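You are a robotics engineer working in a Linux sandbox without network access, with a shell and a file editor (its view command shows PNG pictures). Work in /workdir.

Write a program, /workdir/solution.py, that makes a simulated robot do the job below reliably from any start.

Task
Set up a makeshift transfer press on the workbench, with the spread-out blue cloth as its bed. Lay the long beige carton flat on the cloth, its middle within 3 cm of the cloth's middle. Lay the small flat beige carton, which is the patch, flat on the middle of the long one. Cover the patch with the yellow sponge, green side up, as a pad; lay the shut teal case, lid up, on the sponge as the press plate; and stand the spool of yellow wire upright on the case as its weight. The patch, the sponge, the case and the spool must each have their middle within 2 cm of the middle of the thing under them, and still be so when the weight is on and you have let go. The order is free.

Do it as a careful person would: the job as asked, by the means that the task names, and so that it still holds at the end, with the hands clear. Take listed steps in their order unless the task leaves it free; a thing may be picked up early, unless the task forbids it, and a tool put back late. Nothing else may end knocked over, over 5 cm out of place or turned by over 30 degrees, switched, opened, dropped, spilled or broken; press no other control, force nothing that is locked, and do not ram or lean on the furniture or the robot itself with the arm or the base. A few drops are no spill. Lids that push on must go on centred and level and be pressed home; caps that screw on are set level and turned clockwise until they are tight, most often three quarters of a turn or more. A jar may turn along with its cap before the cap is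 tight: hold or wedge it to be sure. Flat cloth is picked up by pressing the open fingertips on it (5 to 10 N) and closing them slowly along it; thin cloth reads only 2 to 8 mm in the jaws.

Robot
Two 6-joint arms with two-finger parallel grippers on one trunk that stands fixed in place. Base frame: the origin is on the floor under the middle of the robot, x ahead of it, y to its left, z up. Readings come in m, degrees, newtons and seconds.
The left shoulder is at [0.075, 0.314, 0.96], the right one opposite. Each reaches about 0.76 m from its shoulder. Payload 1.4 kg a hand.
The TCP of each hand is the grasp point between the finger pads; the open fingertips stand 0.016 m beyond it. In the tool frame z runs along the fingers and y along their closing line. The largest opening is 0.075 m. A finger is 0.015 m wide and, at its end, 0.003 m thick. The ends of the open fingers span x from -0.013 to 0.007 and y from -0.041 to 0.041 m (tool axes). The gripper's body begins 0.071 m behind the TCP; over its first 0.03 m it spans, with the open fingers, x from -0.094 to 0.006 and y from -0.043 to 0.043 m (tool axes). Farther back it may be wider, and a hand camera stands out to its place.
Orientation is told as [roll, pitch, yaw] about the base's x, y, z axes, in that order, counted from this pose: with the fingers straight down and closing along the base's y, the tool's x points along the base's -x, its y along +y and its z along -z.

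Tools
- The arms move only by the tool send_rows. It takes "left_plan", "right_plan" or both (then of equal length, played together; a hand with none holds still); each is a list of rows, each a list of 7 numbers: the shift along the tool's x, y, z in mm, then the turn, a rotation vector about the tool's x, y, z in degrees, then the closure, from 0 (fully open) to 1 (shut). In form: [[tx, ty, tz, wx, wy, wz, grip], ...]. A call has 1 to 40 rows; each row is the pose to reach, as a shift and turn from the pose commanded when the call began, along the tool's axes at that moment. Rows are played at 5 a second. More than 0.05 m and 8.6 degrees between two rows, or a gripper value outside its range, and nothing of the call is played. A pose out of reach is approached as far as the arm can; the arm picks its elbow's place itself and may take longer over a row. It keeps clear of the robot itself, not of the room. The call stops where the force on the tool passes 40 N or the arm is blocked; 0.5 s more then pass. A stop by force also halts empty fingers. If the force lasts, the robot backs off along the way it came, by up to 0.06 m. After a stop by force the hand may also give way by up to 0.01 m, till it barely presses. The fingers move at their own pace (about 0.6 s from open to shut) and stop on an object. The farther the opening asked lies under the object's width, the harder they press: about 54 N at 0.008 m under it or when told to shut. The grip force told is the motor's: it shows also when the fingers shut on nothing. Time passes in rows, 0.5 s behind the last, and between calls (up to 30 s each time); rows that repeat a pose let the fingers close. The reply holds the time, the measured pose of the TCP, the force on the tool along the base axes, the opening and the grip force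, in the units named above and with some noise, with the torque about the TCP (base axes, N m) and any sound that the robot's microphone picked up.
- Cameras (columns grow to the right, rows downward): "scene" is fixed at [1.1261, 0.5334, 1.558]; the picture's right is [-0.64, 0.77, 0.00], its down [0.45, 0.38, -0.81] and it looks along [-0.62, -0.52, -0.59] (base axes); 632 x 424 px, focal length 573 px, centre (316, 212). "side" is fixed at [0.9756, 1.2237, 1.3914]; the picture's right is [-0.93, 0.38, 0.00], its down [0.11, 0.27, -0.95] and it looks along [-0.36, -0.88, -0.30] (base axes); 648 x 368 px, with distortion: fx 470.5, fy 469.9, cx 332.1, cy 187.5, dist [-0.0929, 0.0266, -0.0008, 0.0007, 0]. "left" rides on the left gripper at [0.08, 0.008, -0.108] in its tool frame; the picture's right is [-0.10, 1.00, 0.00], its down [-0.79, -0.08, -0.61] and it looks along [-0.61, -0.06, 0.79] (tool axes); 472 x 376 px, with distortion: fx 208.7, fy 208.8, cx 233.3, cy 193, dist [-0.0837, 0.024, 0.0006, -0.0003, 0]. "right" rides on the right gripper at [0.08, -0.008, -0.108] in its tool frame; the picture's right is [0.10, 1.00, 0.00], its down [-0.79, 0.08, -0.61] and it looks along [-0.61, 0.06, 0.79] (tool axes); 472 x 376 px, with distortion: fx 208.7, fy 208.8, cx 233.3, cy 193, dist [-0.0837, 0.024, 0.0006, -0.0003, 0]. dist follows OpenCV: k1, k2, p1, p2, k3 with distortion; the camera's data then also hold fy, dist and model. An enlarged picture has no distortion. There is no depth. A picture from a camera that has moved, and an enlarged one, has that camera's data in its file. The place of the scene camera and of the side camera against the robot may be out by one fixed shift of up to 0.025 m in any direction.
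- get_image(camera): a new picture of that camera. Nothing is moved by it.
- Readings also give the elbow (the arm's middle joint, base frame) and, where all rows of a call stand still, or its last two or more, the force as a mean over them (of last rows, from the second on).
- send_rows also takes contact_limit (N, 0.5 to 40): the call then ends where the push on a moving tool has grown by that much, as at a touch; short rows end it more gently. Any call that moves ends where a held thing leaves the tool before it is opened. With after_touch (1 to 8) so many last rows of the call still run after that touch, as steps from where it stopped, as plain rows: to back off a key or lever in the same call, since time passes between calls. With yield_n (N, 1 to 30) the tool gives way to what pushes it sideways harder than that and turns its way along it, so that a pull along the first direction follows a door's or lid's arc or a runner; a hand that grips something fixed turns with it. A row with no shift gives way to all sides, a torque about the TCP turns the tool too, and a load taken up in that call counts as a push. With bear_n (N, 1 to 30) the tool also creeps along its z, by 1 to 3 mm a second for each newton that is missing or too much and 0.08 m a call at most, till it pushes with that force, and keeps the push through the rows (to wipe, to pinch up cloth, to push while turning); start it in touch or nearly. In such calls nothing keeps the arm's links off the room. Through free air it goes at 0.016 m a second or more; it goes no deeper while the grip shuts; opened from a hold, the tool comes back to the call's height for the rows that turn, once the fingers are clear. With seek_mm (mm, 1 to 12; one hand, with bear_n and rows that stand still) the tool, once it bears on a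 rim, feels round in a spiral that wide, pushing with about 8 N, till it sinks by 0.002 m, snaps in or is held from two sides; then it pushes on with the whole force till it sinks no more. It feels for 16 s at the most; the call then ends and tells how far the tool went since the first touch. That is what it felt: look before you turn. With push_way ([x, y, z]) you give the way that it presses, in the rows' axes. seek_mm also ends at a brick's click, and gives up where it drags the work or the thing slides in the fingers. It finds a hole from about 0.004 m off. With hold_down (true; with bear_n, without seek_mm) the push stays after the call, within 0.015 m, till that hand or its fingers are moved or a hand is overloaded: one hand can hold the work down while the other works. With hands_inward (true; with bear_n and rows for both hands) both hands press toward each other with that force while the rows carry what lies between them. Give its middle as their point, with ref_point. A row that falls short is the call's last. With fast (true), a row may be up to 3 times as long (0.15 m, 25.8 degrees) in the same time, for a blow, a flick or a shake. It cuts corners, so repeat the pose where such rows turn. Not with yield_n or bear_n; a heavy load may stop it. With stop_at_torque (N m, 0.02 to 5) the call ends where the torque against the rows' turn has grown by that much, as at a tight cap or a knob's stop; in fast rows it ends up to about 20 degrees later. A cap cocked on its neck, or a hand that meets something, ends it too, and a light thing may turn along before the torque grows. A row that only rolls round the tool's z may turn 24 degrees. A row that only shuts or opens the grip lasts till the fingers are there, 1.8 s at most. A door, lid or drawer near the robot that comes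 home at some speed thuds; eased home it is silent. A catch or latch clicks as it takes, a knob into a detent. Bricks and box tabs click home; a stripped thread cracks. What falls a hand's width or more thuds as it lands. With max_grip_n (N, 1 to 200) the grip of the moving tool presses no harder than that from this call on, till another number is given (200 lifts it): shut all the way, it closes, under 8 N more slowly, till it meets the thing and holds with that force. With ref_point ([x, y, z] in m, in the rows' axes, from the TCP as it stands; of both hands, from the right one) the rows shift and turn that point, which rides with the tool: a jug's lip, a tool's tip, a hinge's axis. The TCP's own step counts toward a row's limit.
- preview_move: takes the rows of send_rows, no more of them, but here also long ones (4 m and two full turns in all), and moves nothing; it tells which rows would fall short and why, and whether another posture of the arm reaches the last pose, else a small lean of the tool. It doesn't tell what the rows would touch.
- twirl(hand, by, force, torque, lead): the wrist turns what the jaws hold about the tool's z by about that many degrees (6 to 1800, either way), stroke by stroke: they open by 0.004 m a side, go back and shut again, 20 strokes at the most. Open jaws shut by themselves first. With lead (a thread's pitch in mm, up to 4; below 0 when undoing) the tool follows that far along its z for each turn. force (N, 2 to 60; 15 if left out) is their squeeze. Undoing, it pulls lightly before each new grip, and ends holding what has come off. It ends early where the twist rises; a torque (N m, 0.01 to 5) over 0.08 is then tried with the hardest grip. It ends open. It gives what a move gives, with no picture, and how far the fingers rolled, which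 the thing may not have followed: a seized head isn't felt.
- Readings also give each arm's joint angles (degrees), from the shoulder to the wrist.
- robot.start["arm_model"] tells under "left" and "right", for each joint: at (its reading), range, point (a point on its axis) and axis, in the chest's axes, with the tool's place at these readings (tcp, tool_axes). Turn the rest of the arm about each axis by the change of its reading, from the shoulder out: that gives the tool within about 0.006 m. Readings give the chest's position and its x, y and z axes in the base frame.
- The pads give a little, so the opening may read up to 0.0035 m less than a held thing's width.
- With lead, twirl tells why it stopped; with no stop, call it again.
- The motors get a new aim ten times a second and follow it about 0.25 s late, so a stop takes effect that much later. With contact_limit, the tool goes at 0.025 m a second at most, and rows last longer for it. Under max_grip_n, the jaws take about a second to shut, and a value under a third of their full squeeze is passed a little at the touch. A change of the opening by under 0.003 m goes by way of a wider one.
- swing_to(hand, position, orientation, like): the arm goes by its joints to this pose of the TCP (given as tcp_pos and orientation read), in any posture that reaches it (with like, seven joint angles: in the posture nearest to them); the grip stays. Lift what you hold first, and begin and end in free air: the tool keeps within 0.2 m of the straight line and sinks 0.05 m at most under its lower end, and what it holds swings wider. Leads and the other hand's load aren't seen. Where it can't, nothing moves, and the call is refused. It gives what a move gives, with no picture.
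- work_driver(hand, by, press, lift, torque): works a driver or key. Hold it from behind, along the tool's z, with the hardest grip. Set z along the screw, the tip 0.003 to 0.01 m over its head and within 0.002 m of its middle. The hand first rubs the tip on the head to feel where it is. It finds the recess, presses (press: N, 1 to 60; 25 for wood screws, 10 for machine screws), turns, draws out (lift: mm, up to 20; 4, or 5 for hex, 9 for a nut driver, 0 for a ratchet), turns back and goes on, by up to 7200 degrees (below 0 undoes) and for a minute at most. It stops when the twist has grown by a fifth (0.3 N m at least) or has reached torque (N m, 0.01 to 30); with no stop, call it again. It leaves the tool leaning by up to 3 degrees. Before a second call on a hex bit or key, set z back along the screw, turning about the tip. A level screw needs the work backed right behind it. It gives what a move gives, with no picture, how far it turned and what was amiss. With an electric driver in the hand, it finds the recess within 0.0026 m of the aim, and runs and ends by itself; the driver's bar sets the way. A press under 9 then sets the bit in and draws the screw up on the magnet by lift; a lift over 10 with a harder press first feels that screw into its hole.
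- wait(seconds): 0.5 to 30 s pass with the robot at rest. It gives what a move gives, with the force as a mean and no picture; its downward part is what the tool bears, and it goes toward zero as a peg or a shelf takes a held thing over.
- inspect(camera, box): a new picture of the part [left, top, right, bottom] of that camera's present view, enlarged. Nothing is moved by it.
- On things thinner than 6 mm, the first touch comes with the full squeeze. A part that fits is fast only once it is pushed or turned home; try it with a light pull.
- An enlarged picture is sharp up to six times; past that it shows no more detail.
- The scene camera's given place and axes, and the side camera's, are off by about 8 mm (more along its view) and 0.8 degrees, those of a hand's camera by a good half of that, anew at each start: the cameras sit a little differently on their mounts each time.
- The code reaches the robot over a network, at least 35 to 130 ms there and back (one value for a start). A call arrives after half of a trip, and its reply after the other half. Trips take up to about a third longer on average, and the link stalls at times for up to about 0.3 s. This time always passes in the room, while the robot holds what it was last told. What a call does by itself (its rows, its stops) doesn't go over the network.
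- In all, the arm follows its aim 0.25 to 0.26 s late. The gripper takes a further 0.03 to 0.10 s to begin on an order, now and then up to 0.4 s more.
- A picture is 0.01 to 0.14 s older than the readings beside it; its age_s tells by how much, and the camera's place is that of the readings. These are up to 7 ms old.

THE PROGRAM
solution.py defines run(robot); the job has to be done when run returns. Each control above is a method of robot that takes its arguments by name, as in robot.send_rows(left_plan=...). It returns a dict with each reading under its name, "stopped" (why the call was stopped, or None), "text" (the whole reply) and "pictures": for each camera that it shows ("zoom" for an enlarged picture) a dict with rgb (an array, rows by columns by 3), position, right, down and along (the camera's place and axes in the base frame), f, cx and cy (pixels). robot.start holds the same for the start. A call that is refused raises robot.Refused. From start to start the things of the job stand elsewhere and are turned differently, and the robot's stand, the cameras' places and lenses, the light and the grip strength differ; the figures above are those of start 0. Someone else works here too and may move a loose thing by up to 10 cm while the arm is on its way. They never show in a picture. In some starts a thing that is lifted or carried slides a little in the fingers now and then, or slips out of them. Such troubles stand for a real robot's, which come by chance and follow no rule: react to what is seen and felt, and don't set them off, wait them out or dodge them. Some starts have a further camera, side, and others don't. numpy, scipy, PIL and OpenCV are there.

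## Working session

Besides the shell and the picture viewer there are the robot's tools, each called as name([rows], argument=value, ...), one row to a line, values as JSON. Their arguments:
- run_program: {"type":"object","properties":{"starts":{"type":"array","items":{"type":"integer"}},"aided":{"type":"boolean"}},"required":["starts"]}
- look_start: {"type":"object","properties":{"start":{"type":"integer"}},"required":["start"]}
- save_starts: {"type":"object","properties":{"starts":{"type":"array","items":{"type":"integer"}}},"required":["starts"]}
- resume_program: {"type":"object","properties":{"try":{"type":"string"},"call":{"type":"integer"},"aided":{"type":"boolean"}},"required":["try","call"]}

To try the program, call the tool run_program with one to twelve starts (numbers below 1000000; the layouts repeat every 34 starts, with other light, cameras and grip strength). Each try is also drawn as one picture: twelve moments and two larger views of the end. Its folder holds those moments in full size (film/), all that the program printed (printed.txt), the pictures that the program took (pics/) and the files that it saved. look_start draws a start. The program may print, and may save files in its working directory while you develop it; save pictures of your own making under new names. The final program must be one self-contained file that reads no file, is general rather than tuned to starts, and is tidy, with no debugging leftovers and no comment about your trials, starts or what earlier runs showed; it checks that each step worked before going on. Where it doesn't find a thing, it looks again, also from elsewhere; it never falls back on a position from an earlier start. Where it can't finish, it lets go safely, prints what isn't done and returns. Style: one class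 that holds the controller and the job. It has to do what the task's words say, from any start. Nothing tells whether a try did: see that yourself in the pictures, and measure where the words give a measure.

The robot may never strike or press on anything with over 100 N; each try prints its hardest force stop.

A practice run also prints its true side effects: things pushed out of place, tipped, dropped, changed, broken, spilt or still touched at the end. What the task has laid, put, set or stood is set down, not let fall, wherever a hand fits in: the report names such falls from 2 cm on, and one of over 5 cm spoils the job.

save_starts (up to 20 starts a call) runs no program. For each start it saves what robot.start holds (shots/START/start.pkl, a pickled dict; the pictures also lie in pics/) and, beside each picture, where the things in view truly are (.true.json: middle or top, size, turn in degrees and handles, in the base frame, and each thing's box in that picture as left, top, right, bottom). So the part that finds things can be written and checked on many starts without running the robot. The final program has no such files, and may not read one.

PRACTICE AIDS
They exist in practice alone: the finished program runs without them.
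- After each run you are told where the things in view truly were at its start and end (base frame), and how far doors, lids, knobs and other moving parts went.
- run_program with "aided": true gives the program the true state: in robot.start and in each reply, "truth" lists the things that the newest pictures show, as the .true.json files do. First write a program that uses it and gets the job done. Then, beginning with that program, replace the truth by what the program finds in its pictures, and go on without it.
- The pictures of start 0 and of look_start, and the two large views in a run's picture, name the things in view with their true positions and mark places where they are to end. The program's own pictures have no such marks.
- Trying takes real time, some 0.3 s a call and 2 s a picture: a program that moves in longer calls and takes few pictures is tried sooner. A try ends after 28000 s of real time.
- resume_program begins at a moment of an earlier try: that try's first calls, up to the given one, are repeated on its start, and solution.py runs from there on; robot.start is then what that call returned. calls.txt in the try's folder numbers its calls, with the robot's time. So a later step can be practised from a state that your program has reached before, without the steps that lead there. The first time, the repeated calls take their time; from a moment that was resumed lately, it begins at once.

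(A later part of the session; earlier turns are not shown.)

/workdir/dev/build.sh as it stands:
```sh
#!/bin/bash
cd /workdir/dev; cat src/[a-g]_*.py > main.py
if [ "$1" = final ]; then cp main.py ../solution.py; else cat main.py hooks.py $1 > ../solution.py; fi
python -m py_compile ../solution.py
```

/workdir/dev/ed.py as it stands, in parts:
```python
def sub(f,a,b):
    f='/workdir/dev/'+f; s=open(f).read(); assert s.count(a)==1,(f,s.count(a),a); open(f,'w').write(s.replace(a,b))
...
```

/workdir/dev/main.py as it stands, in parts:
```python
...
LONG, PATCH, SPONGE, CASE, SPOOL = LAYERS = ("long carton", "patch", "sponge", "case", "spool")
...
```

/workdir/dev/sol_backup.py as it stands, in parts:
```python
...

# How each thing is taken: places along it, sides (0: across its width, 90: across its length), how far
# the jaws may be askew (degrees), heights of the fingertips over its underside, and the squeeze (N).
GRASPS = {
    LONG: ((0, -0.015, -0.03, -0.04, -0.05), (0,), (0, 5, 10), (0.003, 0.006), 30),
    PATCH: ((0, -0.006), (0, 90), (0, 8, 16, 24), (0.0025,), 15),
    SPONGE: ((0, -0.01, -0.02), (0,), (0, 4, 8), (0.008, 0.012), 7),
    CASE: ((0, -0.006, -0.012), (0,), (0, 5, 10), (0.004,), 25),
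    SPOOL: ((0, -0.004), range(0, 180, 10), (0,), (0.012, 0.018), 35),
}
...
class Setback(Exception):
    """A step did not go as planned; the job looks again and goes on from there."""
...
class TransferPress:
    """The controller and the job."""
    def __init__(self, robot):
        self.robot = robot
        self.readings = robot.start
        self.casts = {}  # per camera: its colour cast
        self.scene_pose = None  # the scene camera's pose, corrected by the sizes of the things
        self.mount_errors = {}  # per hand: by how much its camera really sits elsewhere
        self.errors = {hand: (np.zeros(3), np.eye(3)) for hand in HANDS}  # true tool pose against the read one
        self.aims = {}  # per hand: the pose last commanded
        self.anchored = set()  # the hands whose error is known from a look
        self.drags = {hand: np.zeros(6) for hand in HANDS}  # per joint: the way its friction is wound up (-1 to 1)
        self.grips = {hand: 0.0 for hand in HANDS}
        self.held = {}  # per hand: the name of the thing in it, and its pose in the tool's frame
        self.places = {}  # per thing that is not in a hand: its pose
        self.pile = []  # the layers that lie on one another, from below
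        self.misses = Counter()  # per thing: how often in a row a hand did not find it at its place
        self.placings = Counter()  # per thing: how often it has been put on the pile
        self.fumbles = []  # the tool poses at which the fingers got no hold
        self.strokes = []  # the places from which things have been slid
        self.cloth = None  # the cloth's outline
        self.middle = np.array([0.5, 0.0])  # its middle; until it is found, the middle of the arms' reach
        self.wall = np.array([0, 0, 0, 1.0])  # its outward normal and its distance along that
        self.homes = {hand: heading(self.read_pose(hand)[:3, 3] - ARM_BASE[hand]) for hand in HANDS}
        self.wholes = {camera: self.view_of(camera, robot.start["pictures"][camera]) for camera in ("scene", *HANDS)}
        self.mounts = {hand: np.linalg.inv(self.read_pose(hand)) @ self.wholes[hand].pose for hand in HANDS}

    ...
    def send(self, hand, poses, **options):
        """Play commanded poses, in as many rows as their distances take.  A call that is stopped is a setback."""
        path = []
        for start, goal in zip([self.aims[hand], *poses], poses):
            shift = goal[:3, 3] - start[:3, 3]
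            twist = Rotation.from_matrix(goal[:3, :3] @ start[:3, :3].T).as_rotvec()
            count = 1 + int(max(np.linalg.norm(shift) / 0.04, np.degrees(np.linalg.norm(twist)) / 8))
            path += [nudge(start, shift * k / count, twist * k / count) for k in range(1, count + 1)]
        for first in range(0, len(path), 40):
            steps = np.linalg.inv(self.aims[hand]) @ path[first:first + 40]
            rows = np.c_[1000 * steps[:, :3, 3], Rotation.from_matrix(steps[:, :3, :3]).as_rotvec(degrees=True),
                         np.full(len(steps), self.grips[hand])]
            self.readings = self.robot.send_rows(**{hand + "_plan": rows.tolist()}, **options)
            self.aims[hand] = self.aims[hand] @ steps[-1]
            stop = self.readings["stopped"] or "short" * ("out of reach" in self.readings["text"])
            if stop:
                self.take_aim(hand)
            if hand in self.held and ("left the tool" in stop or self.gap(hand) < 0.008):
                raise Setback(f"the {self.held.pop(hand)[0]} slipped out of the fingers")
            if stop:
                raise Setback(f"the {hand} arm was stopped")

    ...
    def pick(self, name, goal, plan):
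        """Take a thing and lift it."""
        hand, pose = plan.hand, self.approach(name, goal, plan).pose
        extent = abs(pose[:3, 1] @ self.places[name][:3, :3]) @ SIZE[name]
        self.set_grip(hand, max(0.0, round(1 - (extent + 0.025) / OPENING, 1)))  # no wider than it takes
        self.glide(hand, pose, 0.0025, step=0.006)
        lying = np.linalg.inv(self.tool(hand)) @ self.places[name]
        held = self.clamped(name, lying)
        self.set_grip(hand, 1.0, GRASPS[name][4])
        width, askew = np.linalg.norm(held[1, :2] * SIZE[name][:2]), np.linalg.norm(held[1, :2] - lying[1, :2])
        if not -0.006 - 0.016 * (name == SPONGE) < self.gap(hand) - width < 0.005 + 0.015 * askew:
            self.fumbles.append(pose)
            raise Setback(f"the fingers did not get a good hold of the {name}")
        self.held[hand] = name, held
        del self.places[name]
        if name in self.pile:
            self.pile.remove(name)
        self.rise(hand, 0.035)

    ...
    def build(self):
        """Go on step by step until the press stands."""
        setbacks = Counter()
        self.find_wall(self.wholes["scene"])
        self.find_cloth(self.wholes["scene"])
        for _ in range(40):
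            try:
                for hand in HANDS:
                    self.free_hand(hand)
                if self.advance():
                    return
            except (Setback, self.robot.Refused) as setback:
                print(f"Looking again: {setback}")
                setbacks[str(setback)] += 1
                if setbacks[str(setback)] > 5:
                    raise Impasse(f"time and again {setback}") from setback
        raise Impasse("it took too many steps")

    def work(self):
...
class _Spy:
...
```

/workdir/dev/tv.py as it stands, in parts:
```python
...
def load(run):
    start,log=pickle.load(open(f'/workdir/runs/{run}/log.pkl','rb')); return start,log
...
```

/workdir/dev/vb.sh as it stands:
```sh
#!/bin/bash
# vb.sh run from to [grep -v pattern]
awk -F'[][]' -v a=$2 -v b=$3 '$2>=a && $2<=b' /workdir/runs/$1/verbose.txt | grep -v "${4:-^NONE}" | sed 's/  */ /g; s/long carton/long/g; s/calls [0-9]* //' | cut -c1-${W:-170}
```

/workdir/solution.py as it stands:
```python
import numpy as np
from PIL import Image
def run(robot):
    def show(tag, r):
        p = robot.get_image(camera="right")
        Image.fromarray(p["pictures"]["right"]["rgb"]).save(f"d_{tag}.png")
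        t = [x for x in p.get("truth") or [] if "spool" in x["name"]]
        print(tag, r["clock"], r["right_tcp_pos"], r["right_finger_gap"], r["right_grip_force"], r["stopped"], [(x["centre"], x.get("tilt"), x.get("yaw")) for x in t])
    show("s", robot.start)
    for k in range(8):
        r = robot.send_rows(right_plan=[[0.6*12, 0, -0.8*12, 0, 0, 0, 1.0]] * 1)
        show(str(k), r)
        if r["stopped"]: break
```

resume_program(try="059_start2025", call=179, aided=true)

```text
start 2025: the program ran to its end; ended at 283 s after 9 calls; force stops 0; side effects: none; picture: runs/060_start2025/film.png
truly, at the start (base frame, m): test leads carton middle [0.666, 0.141, 0.908], turned 90.0 degrees; microfibre cloth middle [0.474, -0.069, 0.903], its own corners [[0.654, -0.224, 0.903], [0.627, 0.099, 0.904], [0.305, 0.079, 0.903], [0.331, -0.243, 0.905]], 100% lying open; bits carton middle [0.405, 0.188, 0.906], turned -169.0 degrees; sponge middle [0.447, -0.352, 0.916]; teal bit case middle [0.325, 0.155, 0.908], turned 90.0 degrees; small yellow wire spool middle [0.601, -0.306, 0.92], turned 120.0 degrees; bit case lid middle [0.325, 0.155, 0.921], turned 90.0 degrees; insulating tape middle [0.855, -0.161, 0.909], turned 90.0 degrees; pliers middle [0.781, 0.014, 0.908], turned 120.0 degrees
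truly, at the end (base frame, m): test leads carton middle [0.482, -0.067, 0.913], turned 46.0 degrees; microfibre cloth middle [0.474, -0.069, 0.903], its own corners [[0.654, -0.224, 0.903], [0.627, 0.099, 0.904], [0.305, 0.079, 0.903], [0.331, -0.243, 0.905]], 100% lying open; bits carton middle [0.482, -0.067, 0.927], turned 137.0 degrees; sponge middle [0.483, -0.063, 0.949]; teal bit case middle [0.483, -0.065, 0.973], turned 47.0 degrees; small yellow wire spool middle [0.522, -0.172, 0.925], turned 119.0 degrees; bit case lid middle [0.483, -0.065, 0.986], turned 47.0 degrees; pliers middle [0.781, 0.014, 0.908], turned 120.0 degrees; right steel bench drawer middle [0.721, 0.016, 0.778], slid to 0.0 (shut 0.0, open 0.415); insulating tape middle [0.855, -0.161, 0.909], turned 90.0 degrees
truly, parts that move: right steel bench drawer slides from 0 (shut) to 415 (open) mm: 0 at the start, 0 to 0 on the way, 0 at the end
s 279.2 [0.5522, -0.1718, 0.9753] 0.0538 34.1 None [([0.554, -0.175, 0.958], 1, 116.0)]
0 280.1 [0.5422, -0.1717, 0.9658] 0.0538 33.9 None [([0.544, -0.178, 0.947], 3, 116.0)]
1 281.0 [0.5306, -0.1662, 0.9744] 0.0538 33.9 None [([0.533, -0.172, 0.956], 3, 116.0)]
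2 281.9 [0.5192, -0.1636, 0.9779] 0.0548 1.3 None [([0.521, -0.171, 0.944], 3, 117.0)]
3 283.0 [0.5124, -0.1587, 0.988] 0.024 0.1 stopped in row 1 (right hand): the held thing left the tool; the commanded pose is now the measured one [([0.522, -0.172, 0.925], 0, 119.0)]
```

```bash
cd /workdir/dev; cp sol_backup.py ../solution.py; cat redo.py | head -40; cat ed.py; cat stopdbg.py; cat src/f_look.py
```

```text
# redo.py run [calls...] : replay the logged looks with the present code (chained errors)
from tv import *
np.set_printoptions(precision=1)
start,log=load(sys.argv[1]); ims=[]; want=[a for a in sys.argv[2:] if a.isdigit()]; err={}
for kind,n,b,args,pic,truth,a in log:
    if kind!='look': continue
    p=revive(start,b,pic); h=args[0]
    if 'chain' in sys.argv and h in err: p.errors[h]=err[h]
    if 'zero' in sys.argv: p.errors[h]=np.zeros(3),np.eye(3)
    if want and str(n) not in want and 'chain' not in sys.argv: continue
    F={}; f=p.fit
    def fit(*x,**k): r=f(*x,**k); F.update({m[:4]:round(float(s),2) for m,s in r[1].items()}); return r
    p.fit=fit; r=p.look(*args); err[h]=p.errors[h]
    print(n,h[0],r,p.errors[h][0]*1000,Rotation.from_matrix(p.errors[h][1]).as_rotvec(degrees=True),F,'| was',a['errors'][h][0]*1000, ('held',p.held[h][1][:3,3]*1000) if h in p.held else '')
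    if str(n) in want:
        v=p.hand_view(h,np.zeros((1,3)),0); poses={k:p.places[k] for k in args[1] if k in p.places}
        if h in p.held: poses[p.held[h][0]]=p.tool(h)@p.held[h][1]
        im=draw(p,v,poses,p.screens(LAYERS,h),z=1); cv2.putText(im,str(n),(4,16),0,.5,(255,255,0)); ims.append(im)
if ims: sheet(ims,min(3,len(ims)))
def sub(f,a,b):
    f='/workdir/dev/'+f; s=open(f).read(); assert s.count(a)==1,(f,s.count(a),a); open(f,'w').write(s.replace(a,b))
def swap(f,name,new):
    """replace a method by new text"""
    import re
    f='/workdir/dev/'+f; s=open(f).read(); m=re.search(r'(    @staticmethod\n)?    def '+name+r'\(.*?(?=\n    @staticmethod|\n    def |\n    # ---|\n\ndef |\Z)',s,re.S); assert m,name
    open(f,'w').write(s[:m.start()]+new.strip('\n')+'\n'+s[m.end():])
A,B,C,D,E,F,G=['src/'+n+'.py' for n in 'a_geom b_things c_vision d_plan e_move f_look g_job'.split()]
_old_call = _Spy.__getattr__
def _spy_get(s, n):
    f = _old_call(s, n)
    def call(**k):
        r = f(**k)
        if n == 'send_rows' and r.get('stopped'):
            h = 'left' if 'left_plan' in k else 'right'; p = _P[0]
            rows = np.array(k[h + '_plan'])
            poses = p.aims[h] @ frame(rows[:, :3] / 1000, Rotation.from_rotvec(rows[:, 3:6], degrees=True).as_matrix())
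            _v('   STOP before: read', p.read_pose(h)[:3, 3] * 1000, p.joints_for(h, p.read_pose(h))[0], 'aim', p.aims[h][:3, 3] * 1000, p.joints_for(h, p.aims[h])[0], _err(p, h))
            for i, T in enumerate(poses[:14], 1): _v('   STOP row', i, T[:3, 3] * 1000, p.joints_for(h, T)[0])
            _v('   STOP after', np.array(r[h + '_tcp_pos']) * 1000, r[h + '_joint angles'], r[h + '_contact_force'], r.get('stopped')[:30])
        return r
    return call
_Spy.__getattr__ = _spy_get
_P = []
_wrap('build', None, lambda p: _P.append(p))
    # ------------------------------------------------------------------ finding things

    def next_layer(self):
        """The layer that belongs on the pile's top, in a tuple that is empty if there is none."""
        return LAYERS[LAYERS.index(self.pile[-1]) + 1:][:1] if self.pile else ()

    def resting_height(self, spot):
        return CLOTH_TOP if self.cloth is not None and self.depth(self.cloth, spot) > 0 else BENCH

    def hand_parts(self, hand):
        """The parts of a hand that hide things from its camera, with their poses in the tool's frame."""
        fingers = [(FINGERS[side], frame([0, side * self.gap(hand) / 2, 0])) for side in FINGERS]
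        return [(GRIPPER_BODY, frame()), *fingers]

    def screens(self, skip=(), hand=None):
        """The parts that may hide things: other things, and the hand that looks, with its load."""
        parts = [(part, place) for name, place in self.places.items() if name not in skip for part in PARTS[name]]
        if hand:
            tool = self.tool(hand)
            parts += [(part, tool @ pose) for part, pose in self.hand_parts(hand)]
            if hand in self.held and self.held[hand][0] not in skip:
                name, held = self.held[hand]
                parts += [(part, tool @ held) for part in PARTS[name]]
        return parts

    @staticmethod
    def outlines(mask):
        """The outlines of a mask's regions, the largest first."""
        found = cv2.findContours(mask, cv2.RETR_EXTERNAL, cv2.CHAIN_APPROX_NONE)[0]
        return sorted(found, key=cv2.contourArea, reverse=True)

    def find_cloth(self, view):
        """Note the cloth's outline and middle, if enough of it shows."""
        mask = cv2.morphologyEx((view.likeness["blue"] > 0.5).astype(np.uint8), cv2.MORPH_OPEN, np.ones((3, 3)))
        rims = [self.unproject(view, rim[:, 0], CLOTH_TOP)[:, :2] for rim in self.outlines(mask)[:4] if len(rim) > 40]
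        if rims:
            rim = np.vstack([rim for rim in rims if np.linalg.norm(rim.mean(0) - rims[0].mean(0)) < 0.25])
            outline = cv2.convexHull(rim.astype(np.float32))
            centre, sides, _ = cv2.minAreaRect(outline)
            if 0.28 < min(sides) and max(sides) < 0.40:
                self.cloth, self.middle = outline, np.array(centre)

    def find_wall(self, view):
        """Note the bench's longest edge that has the whole robot on its inner side: the wall stands behind it."""
        top = np.maximum(view.likeness["wood"] * ramp(view.tint[..., 2], -1.1, -0.7), view.likeness["blue"]) > 0.5
        top = cv2.morphologyEx(top.astype(np.uint8), cv2.MORPH_CLOSE, np.ones((3, 3)))
        top = cv2.morphologyEx(top, cv2.MORPH_OPEN, np.ones((7, 7)))
        longest = 10
        for outline in self.outlines(top)[:1]:
            pixels = outline[np.all((outline > 2) & (outline < np.array(top.shape[::-1]) - 3), 2)]
            rim = self.unproject(view, pixels, BENCH) * [1, 1, 0]
            rim = rim[np.linalg.norm(rim, axis=1) < 1.3]
            for outward, along, _ in np.swapaxes(turn("z", np.arange(0, 360, 0.5)), 1, 2):
                offset = np.percentile(rim @ outward, 97)
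                edge = rim[abs(rim @ outward - offset) < 0.006]
                length = len(np.unique(np.round(edge @ along, 2)))
                if length > longest and max(base @ outward for base in ARM_BASE.values()) + 0.05 < offset < 0.9:
                    longest, self.wall = length, (edge, outward, along)
        if longest > 10:
            edge, outward, along = self.wall
            slope, offset = np.polyfit(edge @ along, edge @ outward, 1)
            self.wall = np.r_[outward - slope * along, offset + WALL_GAP]

    def best_match(self, view, name, pose, span, rise, screens):
        """The pose near the given one, at any heading, in which the thing's colours match best."""
        shifts, best = lattice(span, span, rise), (-1, pose)
        for yaw in range(0, 180, {SPOOL: 180, LONG: 6}.get(name, 15)):
            turned = nudge(pose, 0, np.radians(yaw) * UP)
            scores = self.match(view, {name: turned}, screens, shifts)
            if scores.max() > best[0]:
                best = scores.max(), nudge(turned, shifts[scores.argmax()])
        return best

    def likely_places(self, view, name):
        """Poses at which the bench, seen from above, shows the thing's top, its flank, and bare ground around."""
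        length, width, height = SIZE[name]
        grid = np.mgrid[0.15:1.05:0.004, -0.9:0.9:0.004, BENCH + height:1].squeeze().transpose(1, 2, 0)
        pixels = self.project(view, grid)[0]
        top, flank, wood, cloth = (self.sample(view.likeness[colour], pixels)
                                   for colour in (PARTS[name][-1].colour, PARTS[name][0].colour, "wood", "blue"))
        around = (1 - top) * (0.3 + 0.7 * np.max([flank, wood, cloth], 0))
        offsets = np.mgrid[-0.1:0.101:0.004, -0.1:0.101:0.004].transpose(1, 2, 0)
        yaws, scores = np.arange(0, 180, 10), []
        for yaw in yaws:
            beyond = np.max(abs(offsets @ turn("z", yaw)[:2, :2]) - [length / 2, width / 2], -1)
            inside, ring = (mask / mask.sum() for mask in (beyond < -0.002, (beyond > 0.002) & (beyond < 0.016)))
            scores.append(cv2.filter2D(top, -1, inside) * cv2.filter2D(around, -1, ring)
                          * (0.4 + 0.6 * ramp(cv2.filter2D(flank, -1, ring), 0, 0.1)))
        best = np.max(scores, 0)
        peaks = np.argwhere((best == cv2.dilate(best, np.ones((15, 15)))) & (best > 0.08))
        for row, column in sorted(peaks, key=lambda peak: -best[tuple(peak)])[:4]:
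            spot = grid[row, column]
            yaw = yaws[np.argmax([score[row, column] for score in scores])]
            yield frame([*spot[:2], self.resting_height(spot)], turn("z", yaw))

    def search(self, view, name, screens):
        """Look for a thing all over a picture, and on the pile if it comes next.  Gives what might be it:
        scores (0 to 1) and poses."""
        guesses = []
        for pose in self.likely_places(view, name):
            guesses += [pose, self.best_match(view, name, pose, 0.012, 0, screens)[1]]
        if name in self.next_layer():
            guesses.append(self.best_match(view, name, frame(self.goal_of(name)), 0.032, 0, screens)[1])
        return [self.confirm(view, name, guess, screens) for guess in guesses]

    def locate(self, view, names, hand=None):
        """Note where a picture shows these loose things.  No two things can be at the same place."""
        screens, finds = self.screens(set(LAYERS) - set(self.pile), hand), []
        settled = {name: place for name, place in self.places.items() if name not in names}

        def apart(name, place):
            return not any(self.overlap(name, place, *entry) for entry in settled.items())

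        for name in names:
            options = [self.confirm(view, name, self.places[name], screens)] if name in self.places else []
            if not options or options[0][0] < 0.6:
                options = [option for option in options + self.search(view, name, screens) if apart(name, option[1])]
                if hand is None and max((score for score, _ in options), default=0) < 0.6:
                    options = self.confirm_closely(name, options, screens)
            finds += [(score, name, place) for score, place in options if score > 0.38]
        for _, name, place in sorted(finds, key=lambda find: -find[0]):
            if name not in settled and apart(name, place):
                self.places[name] = settled[name] = place
                bedded = name == LONG and not self.pile and np.linalg.norm(place[:2, 3] - self.middle) < 0.018
                if bedded or place[2, 3] > CLOTH_TOP + 0.008:
                    self.pile.append(name)

    def overlap(self, name, place, other, pose):
        """Whether two things lie at one level, with the middle of either in the other."""
        gaps = (self.distance(place, np.array([[0, 0, SIZE[name][2] / 2, 0]]), other, pose),
                self.distance(pose, np.array([[0, 0, SIZE[other][2] / 2, 0]]), name, place))
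        return abs(place[2, 3] - pose[2, 3]) < 0.009 and min(gaps) < 0.004

    def confirm_closely(self, name, options, screens):
        """Judge the best few doubtful finds anew, each in an enlarged scene picture."""
        judged = []
        for score, place in sorted(options, key=lambda option: -option[0]):
            known = any(self.overlap(name, place, name, pose) for _, pose in judged)
            if score > 0.12 and len(judged) < 3 and not known:
                view = self.scene_view(self.corners(name, place))
                guesses = place, self.best_match(view, name, place, 0.012, 0, screens)[1]
                outcomes = [self.confirm(view, name, guess, screens) for guess in guesses]
                judged.append(max(outcomes, key=lambda outcome: outcome[0]))
        return judged

    def confirm(self, view, name, pose, screens):
        """Fit a lying thing in a picture whose camera may be nearer or farther than thought.  Gives a score
        (0 to 1) and the thing's pose."""
        moved, found = self.fit(view, {name: pose}, {name: [0.04, 0.04, 0.03, 0, 0, 0.3]}, [0] * 6, UP, screens, 0.008)
        ray = moved[name][:3, 3] + SIZE[name][2] / 2 * UP - view.pose[:3, 3]
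        rise = pose[2, 3] - moved[name][2, 3]
        score = found[name] * self.match(view, moved, screens)[0] * ramp(abs(rise), 0.09, 0.05)
        return score, nudge(moved[name], ray * rise / ray[2])

    def still_there(self, name):
        """Whether the scene camera sees a thing at its place."""
        place = self.places[name]
        score, pose = self.confirm(self.scene_view(self.corners(name, place)), name, place, self.screens([name]))
        return score > 0.25 and np.linalg.norm((pose - place)[:2, 3]) < 0.012

    def scene_view(self, around=None):
        """A picture from the scene camera: whole, or enlarged about some points."""
        if around is None:
            picture = self.robot.get_image(camera="scene")["pictures"]["scene"]
        else:
            whole = self.wholes["scene"]
            whole.pose = whole.pose if self.scene_pose is None else self.scene_pose
            picture = self.robot.inspect(camera="scene", box=self.box_about(whole, around, 12))["pictures"]["zoom"]
        view = self.view_of("scene", picture)
        view.pose = view.pose if self.scene_pose is None else self.scene_pose
        return view

    def box_about(self, view, points, margin):
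        """The part of a picture, of the picture's own shape, that holds the points."""
        size = np.array(view.rgb.shape[1::-1])
        pixels = np.clip(self.project(view, points)[0], 0, size)
        half = size * np.clip(np.max((np.ptp(pixels, axis=0) + 2 * margin) / size), 0.2, 1) / 2
        centre = np.clip((pixels.min(0) + pixels.max(0)) / 2, half, size - half)
        return [int(edge) for edge in (*(centre - half), *(centre + half))]

    def survey(self):
        """Look over the bench with the scene camera: the cloth, the pile, and the loose things."""
        view = self.scene_view()
        self.find_cloth(view)
        # A layer that has slipped from the hand may lie on the pile and hide its top.
        self.locate(view, [name for name in self.next_layer() if name not in self.places])
        self.check_pile(view)
        self.locate(view, [name for name in LAYERS if name not in self.pile and self.misses[name] < 2])
        if self.scene_pose is None:
            spreads = {name: [0.05, 0.05, 0, 0, 0, 0.2] for name in self.places}
            for _ in range(2):
                self.places.update(self.fit(view, self.places, spreads, [0, 0, 0.02, 0.012, 0.012, 0],
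                                            view.pose[:3, 3], reach=0.004)[0])
            self.scene_pose = view.pose
            self.find_cloth(view)
            self.find_wall(view)

    def check_pile(self, whole):
        """Measure the pile in an enlarged scene picture.  Top layers that are not there are struck from it."""
        while self.pile:
            poses, shifts = self.as_stacked(self.pile), lattice(0.12, 0.12, 0)
            shift = shifts[self.match(whole, poses, (), shifts).argmax()]
            poses = {name: nudge(pose, shift) for name, pose in poses.items()}
            view = self.scene_view(np.vstack([self.corners(name, pose) for name, pose in poses.items()]))
            terms = [0.01, 0.01, 0, 0, 0, 0.03], poses[LONG][:3, 3], ()
            best = self.seek_top(view, self.judge(view, view.pose, poses, *terms), self.pile, 0.06, *terms)
            if best.found[self.pile[-1]] > 0.45:
                for name, pose in best.poses.items():
                    self.places[name] = self.scene_pose @ np.linalg.inv(best.camera) @ pose
                return
            del self.places[self.pile.pop()]

    def judge(self, view, camera, poses, camera_spread, pivot, screens):
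        """Fit one lying thing, or the layers of the pile, from a guess of the camera's pose.  Gives the
        outcome and its score (0 to 2)."""
        *lower, top = poses
        spreads = {name: [0.0015, 0.0015, 0.001, 0.015, 0.015, 0.03] for name in lower}
        spreads[top] = [0.004, 0.004, 0.001, 0.03, 0.03, 0.1] if lower else [0, 0, 0, 0, 0, 0.2]
        spreads[next(iter(poses))][2:5] = 0, 0, 0
        view.pose = camera
        moved, found = self.fit(view, poses, spreads, camera_spread, pivot, screens)
        shown = np.mean([found[name] for name in poses if name != PATCH or name == top])
        return SimpleNamespace(camera=view.pose, poses=moved, found=found,
                               score=shown + self.match(view, moved, screens)[0])

    def seek_top(self, view, best, layers, margin, camera_spread, pivot, screens):
        """Try whether a pile of these layers, with the top one wherever it matches best, fits the picture
        better by a margin than the outcome so far."""
        if len(layers) == 1:
            return best
        view.pose, poses, top = best.camera, self.as_stacked(layers, best.poses), layers[-1]
        under = [(part, poses[name]) for name in layers[:-1] for part in PARTS[name]]
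        poses[top] = self.best_match(view, top, poses[top], 0.024, 0, [*screens, *under])[1]
        other = self.judge(view, best.camera, poses, camera_spread, pivot, screens)
        return other if other.score > best.score + margin else best

    def as_stacked(self, names, places=None):
        """The poses of the pile's layers if each lies level on the one under it."""
        places, heights = places or self.places, CLOTH_TOP + np.cumsum([0, *(SIZE[name][2] for name in names)])
        return {name: frame([*places[name][:2, 3], height], turn("z", heading(places[name][:3, 0])))
                for name, height in zip(names, heights)}

    def look_around(self):
        """Look for what is missing from elsewhere: with the hands' cameras, and past the moved arms."""
        for hand, veer in product(HANDS, (0, -30, 30)):
            missing = [name for name in LAYERS if name not in self.places]
            if not missing and self.cloth is not None:
                break
            self.park(*set(HANDS) - {hand})
            toward = heading(np.r_[self.middle, 0] - ARM_BASE[hand])
            self.travel(hand, self.off_wall(hand, self.radial_pose(hand, toward + veer, 0.34, 1.06, 22), 0.06))
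            self.find_cloth(self.scene_view())
            self.locate(self.hand_view(hand), missing, hand)
            self.locate(self.scene_view(), [name for name in missing
                                            if name not in self.places and self.misses[name] < 2])

    def hand_view(self, hand, around=None, margin=0):
        """A picture from a hand's camera, whole or enlarged about some points, with the camera's true pose as
        far as it is known."""
        self.settle(hand)
        whole = self.wholes[hand]
        mount = nudge(self.mounts[hand], self.mount_errors.get(hand, 0))
        whole.pose = self.tool(hand) @ mount
        if around is None:
            picture = self.robot.get_image(camera=hand)["pictures"][hand]
        else:
            picture = self.robot.inspect(camera=hand, box=self.box_about(whole, around, margin))["pictures"]["zoom"]
        view = self.view_of(hand, picture)
        view.read, view.mount = view.pose @ np.linalg.inv(self.mounts[hand]), mount
        view.pose = self.as_true(hand, view.read) @ mount
        return view

    def calibrate(self, hand):
        """Learn how the hand's camera really sits, from where it sees the fingertips.  What lies behind them
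        may mislead, so two views have to agree on each."""
        for other in self.anchored - {hand}:
            self.errors[hand] = self.errors[other][0], np.eye(3)
        toward, rays, agreed = np.r_[self.middle, 0] - ARM_BASE[hand], [], {}
        tips = np.array([TIP * [1, side, 1] for side in (-1, 1)])
        self.set_grip(hand, 0.0)
        for veer, draw_in in product((0, 12, -12, 22, -22), (0.1, 0.17)):
            radius = min(np.hypot(*toward[:2]), 0.56) - draw_in
            pose = self.radial_pose(hand, heading(toward) + veer, radius, self.free_height(), 24)
            self.travel(hand, self.off_wall(hand, pose, 0.06))
            view = self.hand_view(hand, carry(self.tool(hand), tips), 50)
            view.pose = view.mount
            for side, expected in enumerate(self.project(view, tips)[0]):
                pixel = self.fingertip(view, expected)
                if pixel is not None:
                    ray = view.mount[:3, :3] @ unit(np.r_[(pixel - view.centre) / view.focal, 1])
                    agreed |= {side: unit(ray + earlier) for earlier in rays if np.linalg.norm(ray - earlier) < 0.005}
                    rays.append(ray)
            if len(agreed) == 2:
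                across = [np.eye(3) - np.outer(agreed[side], agreed[side]) for side in (0, 1)]
                eye = np.linalg.solve(sum(across), across[0] @ tips[0] + across[1] @ tips[1])
                self.mount_errors[hand] = eye - view.mount[:3, 3]
                return

    @staticmethod
    def fingertip(view, pixel):
        """The topmost point of the dark finger near a pixel, or None if what lies behind it is too dark."""
        half = int(0.1 * view.focal)
        corner = np.maximum(pixel.astype(int) - half, 0)
        light = view.rgb[corner[1]:corner[1] + 2 * half, corner[0]:corner[0] + 2 * half].max(2)
        light = cv2.resize(cv2.GaussianBlur(light, (0, 0), 0.5), None, fx=3, fy=3)
        behind, finger = np.percentile(light[:half], 20), np.percentile(light[-half:], 8)
        labels = cv2.connectedComponents((light < (behind + finger) / 2).astype(np.uint8))[1]
        if behind < 1.6 * finger or not labels[-1].any():
            return None
        rows, columns = np.nonzero(labels == np.bincount(labels[-1][labels[-1] > 0]).argmax())
        top = columns[rows < rows.min() + 9]
        if min(rows.min(), top.min(), light.shape[1] - 1 - top.max()) == 0:
            return None
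        return corner + np.array([top.mean() + 0.5, rows.min()]) / 3 - 0.5

    @staticmethod
    def corners(name, pose):
        return carry(pose, slab(*SIZE[name][:2], [(0, 0), (SIZE[name][2], 0)]))

    def look(self, hand, names, doubt):
        """Look at a thing, or at the layers of the stack, and at what the hand holds.  `doubt` tells how far
        (m) they may be from where they are thought to be.  Tells whether they were seen."""
        around = [self.corners(name, self.places[name]) for name in names]
        if hand in self.held:
            around.append(self.corners(self.held[hand][0], self.tool(hand) @ self.held[hand][1]))
        view = self.hand_view(hand, np.vstack(around), 15 + 1200 * doubt)
        if hand in self.held:
            self.see_held(hand, view)
        return bool(names) and self.see_lying(hand, view, names, doubt)

    def see_lying(self, hand, view, names, doubt):
        """Fit a lying thing or the pile in a hand's picture, and learn from that where the hand truly is.  Tells
        whether all is there."""
        start, screens, rise = view.pose, self.screens(names, hand), np.clip(doubt / 2, 0.009, 0.028)
        if len(names) == 1:
            poses = {names[0]: self.places[names[0]]}
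            pose = self.best_match(view, names[0], poses[names[0]], doubt, rise, screens)[1]
            shift = pose[:3, 3] - poses[names[0]][:3, 3]
            guess = shift, {names[0]: nudge(pose, -shift)}
        else:
            poses, shifts = self.as_stacked(names), lattice(doubt, doubt, rise, step=0.003)
            guess = shifts[np.argmax(self.match(view, poses, screens, shifts) - np.linalg.norm(shifts, axis=1))], poses
        best = None
        for shift, poses in ((np.zeros(3), poses), guess):
            camera = nudge(start, -shift)
            terms = ([0.01, 0.01, 0.01, 0.03, 0.03, 0.002], (camera @ np.linalg.inv(view.mount))[:3, 3],
                     self.screens(names) + [(part, nudge(pose, -shift)) for part, pose in self.screens(LAYERS, hand)])
            outcome = self.judge(view, camera, poses, *terms)
            if best is None or outcome.score > best.score + 0.05:
                best, best_terms = outcome, terms
        if hand not in self.held:
            best = self.seek_top(view, best, names, 0.1, *best_terms)
            if PATCH in names[:-1]:  # it cannot be seen under the sponge, but its height can
                best = self.seek_top(view, best, [name for name in names if name != PATCH], 0.2, *best_terms)
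        if max(best.found.values()) < 0.5:
            return False
        tool = best.camera @ np.linalg.inv(view.mount)
        self.errors[hand] = tool[:3, 3] - view.read[:3, 3], view.read[:3, :3].T @ tool[:3, :3]
        self.anchored.add(hand)
        self.places.update({name: pose for name, pose in best.poses.items() if best.found[name] > 0.35})
        if len(best.poses) < len(names):
            self.pile.remove(PATCH)
            del self.places[PATCH]
            raise Setback("the patch has slid out from under the sponge")
        return best.found[names[-1]] > 0.35

    def see_held(self, hand, view):
        """Fit the thing in the hand, which may have slid between the pads; the case may also have tipped."""
        name, held = self.held[hand]
        view, screens = SimpleNamespace(**vars(view) | {"pose": view.mount}), self.hand_parts(hand)
        shifts, guesses, outcomes = lattice(0.028, 0, 0.028), [held], []
        for tip in (0, -7, 7, -14, 14) if name == CASE else (0,):
            tipped = nudge(held, 0, np.radians([0, tip, 0]), PAD)
            scores = self.match(view, {name: tipped}, screens, shifts) - 4 * np.linalg.norm(shifts, axis=1)
            guesses.append(nudge(tipped, shifts[scores.argmax()]))
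        spreads = {name: [0.004, 0.001, 0.004, 0, 0.015 * (name == CASE), 0]}
        for guess in guesses:
            moved, found = self.fit(view, {name: guess}, spreads, [0] * 6, UP, screens)
            _, _, tipping, sliding = np.linalg.norm(moved[name] - held, axis=0)
            doubt = 0.8 * tipping + min(10 * sliding, 0.22) + 100 * abs(moved[name][1, 3])
            outcomes.append((found[name] + self.match(view, moved, screens)[0], doubt, moved[name]))
        score, _, pose = max(outcomes, key=lambda outcome: outcome[0] - outcome[1])
        if score > 0.85:
            self.held[hand] = name, pose
```

```bash
cd /workdir; grep -l "crush\|broken" runs/*/printed.txt | head
```

```text
(no output)
```

```bash
cd /workdir/runs; for f in 7 15 25 30 35; do echo "force $f"; grep -h "grip .* (1.0, $f)" 05*/verbose.txt | awk '{print $(NF-1), $NF}' | python3 -c "
import sys,numpy as np
a=np.array([l.split() for l in sys.stdin],float); print(len(a), np.percentile(a,[0,5,50,95,100],axis=0).T)"; done
```

```text
force 7
38 [[0.0477   0.04945  0.0539   0.054915 0.0551  ]
 [3.7      4.       4.5      5.03     5.6     ]]
force 15
41 [[ 0.0289  0.029   0.0297  0.0415  0.0483]
 [ 8.8    10.1    13.5    15.6    16.    ]]
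force 25
40 [[ 0.0493   0.0494   0.0497   0.05001  0.0505 ]
 [20.9     21.29    22.85    24.535   26.     ]]
force 30
43 [[ 0.       0.04842  0.049    0.0499   0.0505 ]
 [26.2     26.42    28.7     30.76    31.2    ]]
force 35
48 [[0.0000e+00 1.7145e-02 5.4900e-02 5.5200e-02 5.5300e-02]
 [1.8000e+01 3.0235e+01 3.3150e+01 3.5330e+01 4.3900e+01]]
```

```bash
cd /workdir/dev; cp -r src src_old9; python - <<'E'
from ed import *
sub(B,"""# How each thing is taken: places along it, sides (0: across its width, 90: across its length), how far
# the jaws may be askew (degrees), heights of the fingertips over its underside, and the squeeze (N).""",
"""# How each thing is taken: places along it, sides (0: across its width, 90: across its length), how far
# the jaws may be askew (degrees), heights of the fingertips over its underside, and the squeeze (N) at
# first and once the thing has slipped.""")
sub(B,"(0.003, 0.006), 30),","(0.003, 0.006), (30, 40)),")
sub(B,"(0.0025,), 15),","(0.0025,), (15, 22)),")
sub(B,"(0.008, 0.012), 7),","(0.008, 0.012), (7, 8)),")
sub(B,"(0.004,), 25),","(0.004,), (25, 35)),")
sub(B,"(0.012, 0.018), 35),","(0.012, 0.018), (35, 50)),")
sub(B,"""        self.fumbles = []  #""","""        self.slipped = set()  # the things that have slipped out of the fingers
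        self.fumbles = []  #""")
sub(E,"""                raise Setback(f"the {self.held.pop(hand)[0]} slipped out of the fingers")""",
"""                name = self.held.pop(hand)[0]
                self.slipped.add(name)
                raise Setback(f"the {name} slipped out of the fingers")""")
sub(G,"GRASPS[name][4])","GRASPS[name][4][name in self.slipped])")
sub(G,"for _ in range(40):","for _ in range(50):")
sub(G,"setbacks[str(setback)] > 5:","setbacks[str(setback)] > 9:")
E
cat > firm.py <<'E'
exec(open('/dev/null').read())
E
cat stopdbg.py > firm.py; echo "_wrap('build', None, lambda p: p.slipped.update(LAYERS))" >> firm.py
./build.sh stopdbg.py
```

```text
(no output)
```

run_program(starts=[2025,2026,2014], aided=true)

```text
start 2025: the program ran to its end; ended at 275 s after 181 calls; force stops 0; side effects: none; picture: runs/061_start2025/film.png
truly, at the start (base frame, m): test leads carton middle [0.666, 0.141, 0.908], turned 90.0 degrees; microfibre cloth middle [0.474, -0.069, 0.903], its own corners [[0.654, -0.224, 0.903], [0.627, 0.099, 0.904], [0.305, 0.079, 0.903], [0.331, -0.243, 0.905]], 100% lying open; bits carton middle [0.405, 0.188, 0.906], turned -169.0 degrees; sponge middle [0.447, -0.352, 0.916]; teal bit case middle [0.325, 0.155, 0.908], turned 90.0 degrees; small yellow wire spool middle [0.601, -0.306, 0.92], turned 120.0 degrees; bit case lid middle [0.325, 0.155, 0.921], turned 90.0 degrees; insulating tape middle [0.855, -0.161, 0.909], turned 90.0 degrees; pliers middle [0.781, 0.014, 0.908], turned 120.0 degrees
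truly, at the end (base frame, m): test leads carton middle [0.478, -0.069, 0.913], turned 46.0 degrees; microfibre cloth middle [0.475, -0.07, 0.903], its own corners [[0.654, -0.224, 0.903], [0.628, 0.098, 0.904], [0.305, 0.079, 0.903], [0.331, -0.243, 0.905]], 100% lying open; bits carton middle [0.478, -0.069, 0.927], turned 136.0 degrees; sponge middle [0.478, -0.068, 0.949]; teal bit case middle [0.479, -0.07, 0.972], turned 47.0 degrees; small yellow wire spool middle [0.481, -0.066, 1.01], turned 149.0 degrees; bit case lid middle [0.479, -0.07, 0.985], turned 47.0 degrees
truly, parts that move: right steel bench drawer slides from 0 (shut) to 415 (open) mm: 0 at the start, 0 to 0 on the way, 0 at the end
Looking again: the long carton slipped out of the fingers
The press is set up.

start 2026: the program ran to its end; ended at 341 s after 214 calls; force stops 0; side effects: none; picture: runs/061_start2026/film.png
truly, at the start (base frame, m): test leads carton middle [0.732, 0.137, 0.908], turned 90.0 degrees; microfibre cloth middle [0.574, -0.069, 0.903], its own corners [[0.754, -0.224, 0.903], [0.727, 0.099, 0.904], [0.405, 0.079, 0.903], [0.431, -0.243, 0.905]], 100% lying open; bits carton middle [0.725, 0.192, 0.906], turned -85.0 degrees; sponge middle [0.487, -0.31, 0.916]; teal bit case middle [0.522, 0.155, 0.908], turned 90.0 degrees; small yellow wire spool middle [0.735, -0.413, 0.92], turned 179.0 degrees; bit case lid middle [0.522, 0.155, 0.921], turned 90.0 degrees
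truly, at the end (base frame, m): test leads carton middle [0.58, -0.065, 0.913], turned 67.0 degrees; microfibre cloth middle [0.575, -0.064, 0.903], its own corners [[0.757, -0.21, 0.903], [0.723, 0.11, 0.905], [0.408, 0.08, 0.903], [0.436, -0.242, 0.906]], 100% lying open; bits carton middle [0.583, -0.068, 0.927], turned -114.0 degrees; sponge middle [0.584, -0.065, 0.948]; teal bit case middle [0.584, -0.067, 0.972], turned 57.0 degrees; small yellow wire spool middle [0.584, -0.061, 1.01], turned -131.0 degrees; bit case lid middle [0.584, -0.067, 0.985], turned 57.0 degrees
truly, parts that move: right steel bench drawer slides from 0 (shut) to 415 (open) mm: 0 at the start, 0 to 0 on the way, 0 at the end
The press is set up.

start 2014: the program ran to its end; ended at 264 s after 169 calls; force stops 0; side effects: none; picture: runs/061_start2014/film.png
truly, at the start (base frame, m): test leads carton middle [0.671, 0.162, 0.908], turned 90.0 degrees; microfibre cloth middle [0.474, -0.069, 0.903], its own corners [[0.654, -0.224, 0.903], [0.627, 0.099, 0.904], [0.305, 0.079, 0.903], [0.331, -0.243, 0.905]], 100% lying open; bits carton middle [0.511, 0.136, 0.906], turned -115.0 degrees; sponge middle [0.445, -0.386, 0.916]; teal bit case middle [0.419, 0.155, 0.908], turned 90.0 degrees; small yellow wire spool middle [0.575, -0.285, 0.92], turned -149.0 degrees; bit case lid middle [0.419, 0.155, 0.921], turned 90.0 degrees
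truly, at the end (base frame, m): test leads carton middle [0.473, -0.078, 0.913], turned 50.0 degrees; microfibre cloth middle [0.474, -0.069, 0.903], its own corners [[0.654, -0.224, 0.903], [0.627, 0.099, 0.904], [0.305, 0.079, 0.903], [0.331, -0.243, 0.905]], 100% lying open; bits carton middle [0.472, -0.08, 0.927], turned -132.0 degrees; sponge middle [0.472, -0.077, 0.948]; teal bit case middle [0.472, -0.081, 0.972], turned 47.0 degrees; small yellow wire spool middle [0.474, -0.078, 1.01], turned -117.0 degrees; bit case lid middle [0.472, -0.081, 0.985], turned 47.0 degrees
truly, parts that move: right steel bench drawer slides from 0 (shut) to 415 (open) mm: 0 at the start, 0 to 0 on the way, 0 at the end
The press is set up.
```

```bash
cd /workdir/dev; sed -n '215,222p' ../runs/059_start2025/calls.txt; cat stopdbg.py > cont.py; cat >> cont.py <<'E'
def run(robot):
    start, log = pickle.load(open('/workdir/runs/059_start2025/log.pkl', 'rb'))
    state = [e for e in log if e[0] == 'survey' and e[1] == 220][0][-1]
    spy = _Spy(robot); spy.start = start
    p = TransferPress(spy); p.__dict__.update(state); p.slipped.add(SPOOL)
    p.find_wall = lambda v: None
    try: p.work()
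    except Exception: traceback.print_exc(file=_V); print(traceback.format_exc()[-600:])
E
./build.sh cont.py
```

```text
215 337.5 s swing_to
216 339.0 s send_rows
217 341.4 s send_rows
218 344.8 s send_rows
219 344.8 s get_image
220 345.4 s inspect
221 349.2 s send_rows
222 350.5 s wait
```

resume_program(try="059_start2025", call=220, aided=true)

```text
start 2025: the program ran to its end; ended at 402 s after 49 calls; force stops 0; side effects: spool d0 tipped; spool d0 was dropped, not set down; picture: runs/062_start2025/film.png
truly, at the start (base frame, m): test leads carton middle [0.666, 0.141, 0.908], turned 90.0 degrees; microfibre cloth middle [0.474, -0.069, 0.903], its own corners [[0.654, -0.224, 0.903], [0.627, 0.099, 0.904], [0.305, 0.079, 0.903], [0.331, -0.243, 0.905]], 100% lying open; bits carton middle [0.405, 0.188, 0.906], turned -169.0 degrees; sponge middle [0.447, -0.352, 0.916]; teal bit case middle [0.325, 0.155, 0.908], turned 90.0 degrees; small yellow wire spool middle [0.601, -0.306, 0.92], turned 120.0 degrees; bit case lid middle [0.325, 0.155, 0.921], turned 90.0 degrees; insulating tape middle [0.855, -0.161, 0.909], turned 90.0 degrees; pliers middle [0.781, 0.014, 0.908], turned 120.0 degrees
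truly, at the end (base frame, m): test leads carton middle [0.481, -0.067, 0.913], turned 47.0 degrees; microfibre cloth middle [0.474, -0.069, 0.903], its own corners [[0.654, -0.224, 0.903], [0.627, 0.099, 0.904], [0.305, 0.079, 0.903], [0.331, -0.243, 0.905]], 100% lying open; sponge middle [0.48, -0.063, 0.949]; teal bit case middle [0.479, -0.066, 0.973], turned 52.0 degrees; small yellow wire spool middle [0.485, -0.167, 0.931], turned 132.0 degrees; bit case lid middle [0.479, -0.066, 0.986], turned 52.0 degrees
truly, parts that move: right steel bench drawer slides from 0 (shut) to 415 (open) mm: 0 at the start, 0 to 0 on the way, 0 at the end
Looking again: the spool is not where it was
Not done, since the spool was not found. Not in place: spool.
```

```bash
cd /workdir/dev; W=200 ./vb.sh 062_start2025 0 260 | grep -v "^\[[0-9]*\]  *\(long\|patch\|sponge\) " | grep -v "STOP row" | head -70
```

```text
[3] survey [470.4 -70.7] [0.474, -0.069, 0.903] ['long', 'patch', 'sponge', 'case']
[3] case [471.7 -68.3 966.3] y-38 t0.8 TRUE [479. -66. 973.] y142 t0
[3] spool [ 535.2 -175.6 906. ] y40 t0.0 TRUE [ 485. -167. 931.] y222 t90
[3] == move ['spool'] clock 344.8 real 56
[3] == pick ['spool'] clock 344.8 real 56
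[3] grip right (0.0, 10) 0.0749 0.0
[4] travel right [ 511.5 -167.1 1016.8] y160 t32.0 miss [-0.2 -0.2 1. ] slack 40 F [-5.4, -2.6, -2.6] gap 0.0749
[6] look right False err [-7.4 -6.4 -6.9] [ 0.7 2.9 -0.5] {'spool': 0.22}
[6] spool [ 535.2 -175.6 906. ] y40 t0.0 TRUE [ 485. -167. 931.] y222 t90
[6] pick RAISED Setback('the spool is not where it was')
[6] move RAISED Setback('the spool is not where it was')
[7] travel right [ 310. -299.5 1080. ] y-180 t28.0 miss [ 0.5 -0.3 1. ] slack 33 F [2.5, 1.4, 2.1] gap 0.0749
[11] survey [470.5 -70.7] [0.474, -0.069, 0.903] ['long', 'patch', 'sponge', 'case']
[11] case [471.6 -68.3 966.1] y-38 t0.9 TRUE [479. -66. 973.] y142 t0
[11] == look_around [] clock 358.5 real 65
[12] travel left [ 312.3 72.1 1060. ] y138 t22.0 miss [ 1.6 -2.1 1. ] slack 30 F [-3.2, 4.2, -4.9] gap 0.0745
[18] travel left [ 164.6 -23.5 1060. ] y108 t22.0 miss [ 0.2 4.5 -1.6] slack 30 F [-1.4, 2.3, -1.9] gap 0.0745
[24] travel left [ 392.5 228.8 1060. ] y168 t22.0 miss [ 6.4 -2.6 2.3] slack 30 F [-3.0, -0.4, -1.6] gap 0.0745
[30] travel left [ 310. 299.9 1080. ] y180 t28.0 miss [-0.9 -1.2 -3. ] slack 31 F [1.4, -1.0, 3.2] gap 0.0745
[31] travel right [ 357. -134.4 1060. ] y-151 t22.0 miss [ 0.2 0.8 -1.7] slack 32 F [-4.1, -3.2, -3.5] gap 0.0749
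[37] travel right [ 400. -304.8 1060. ] y179 t22.0 miss [-1.9 0.5 -0.7] slack 32 F [0.4, 0.2, 0.3] gap 0.0749
[43] travel right [ 234.2 -8. 1060. ] y-121 t22.0 miss [3.1 4.3 0.8] slack 32 F [1.8, 2.4, 2.9] gap 0.0749
[48] build RAISED Impasse('the spool was not found')
[49] travel right [ 310. -299.5 1080. ] y-180 t28.0 miss [-5.8 -1.5 -0.1] slack 33 F [2.7, 0.1, 1.5] gap 0.0749
```

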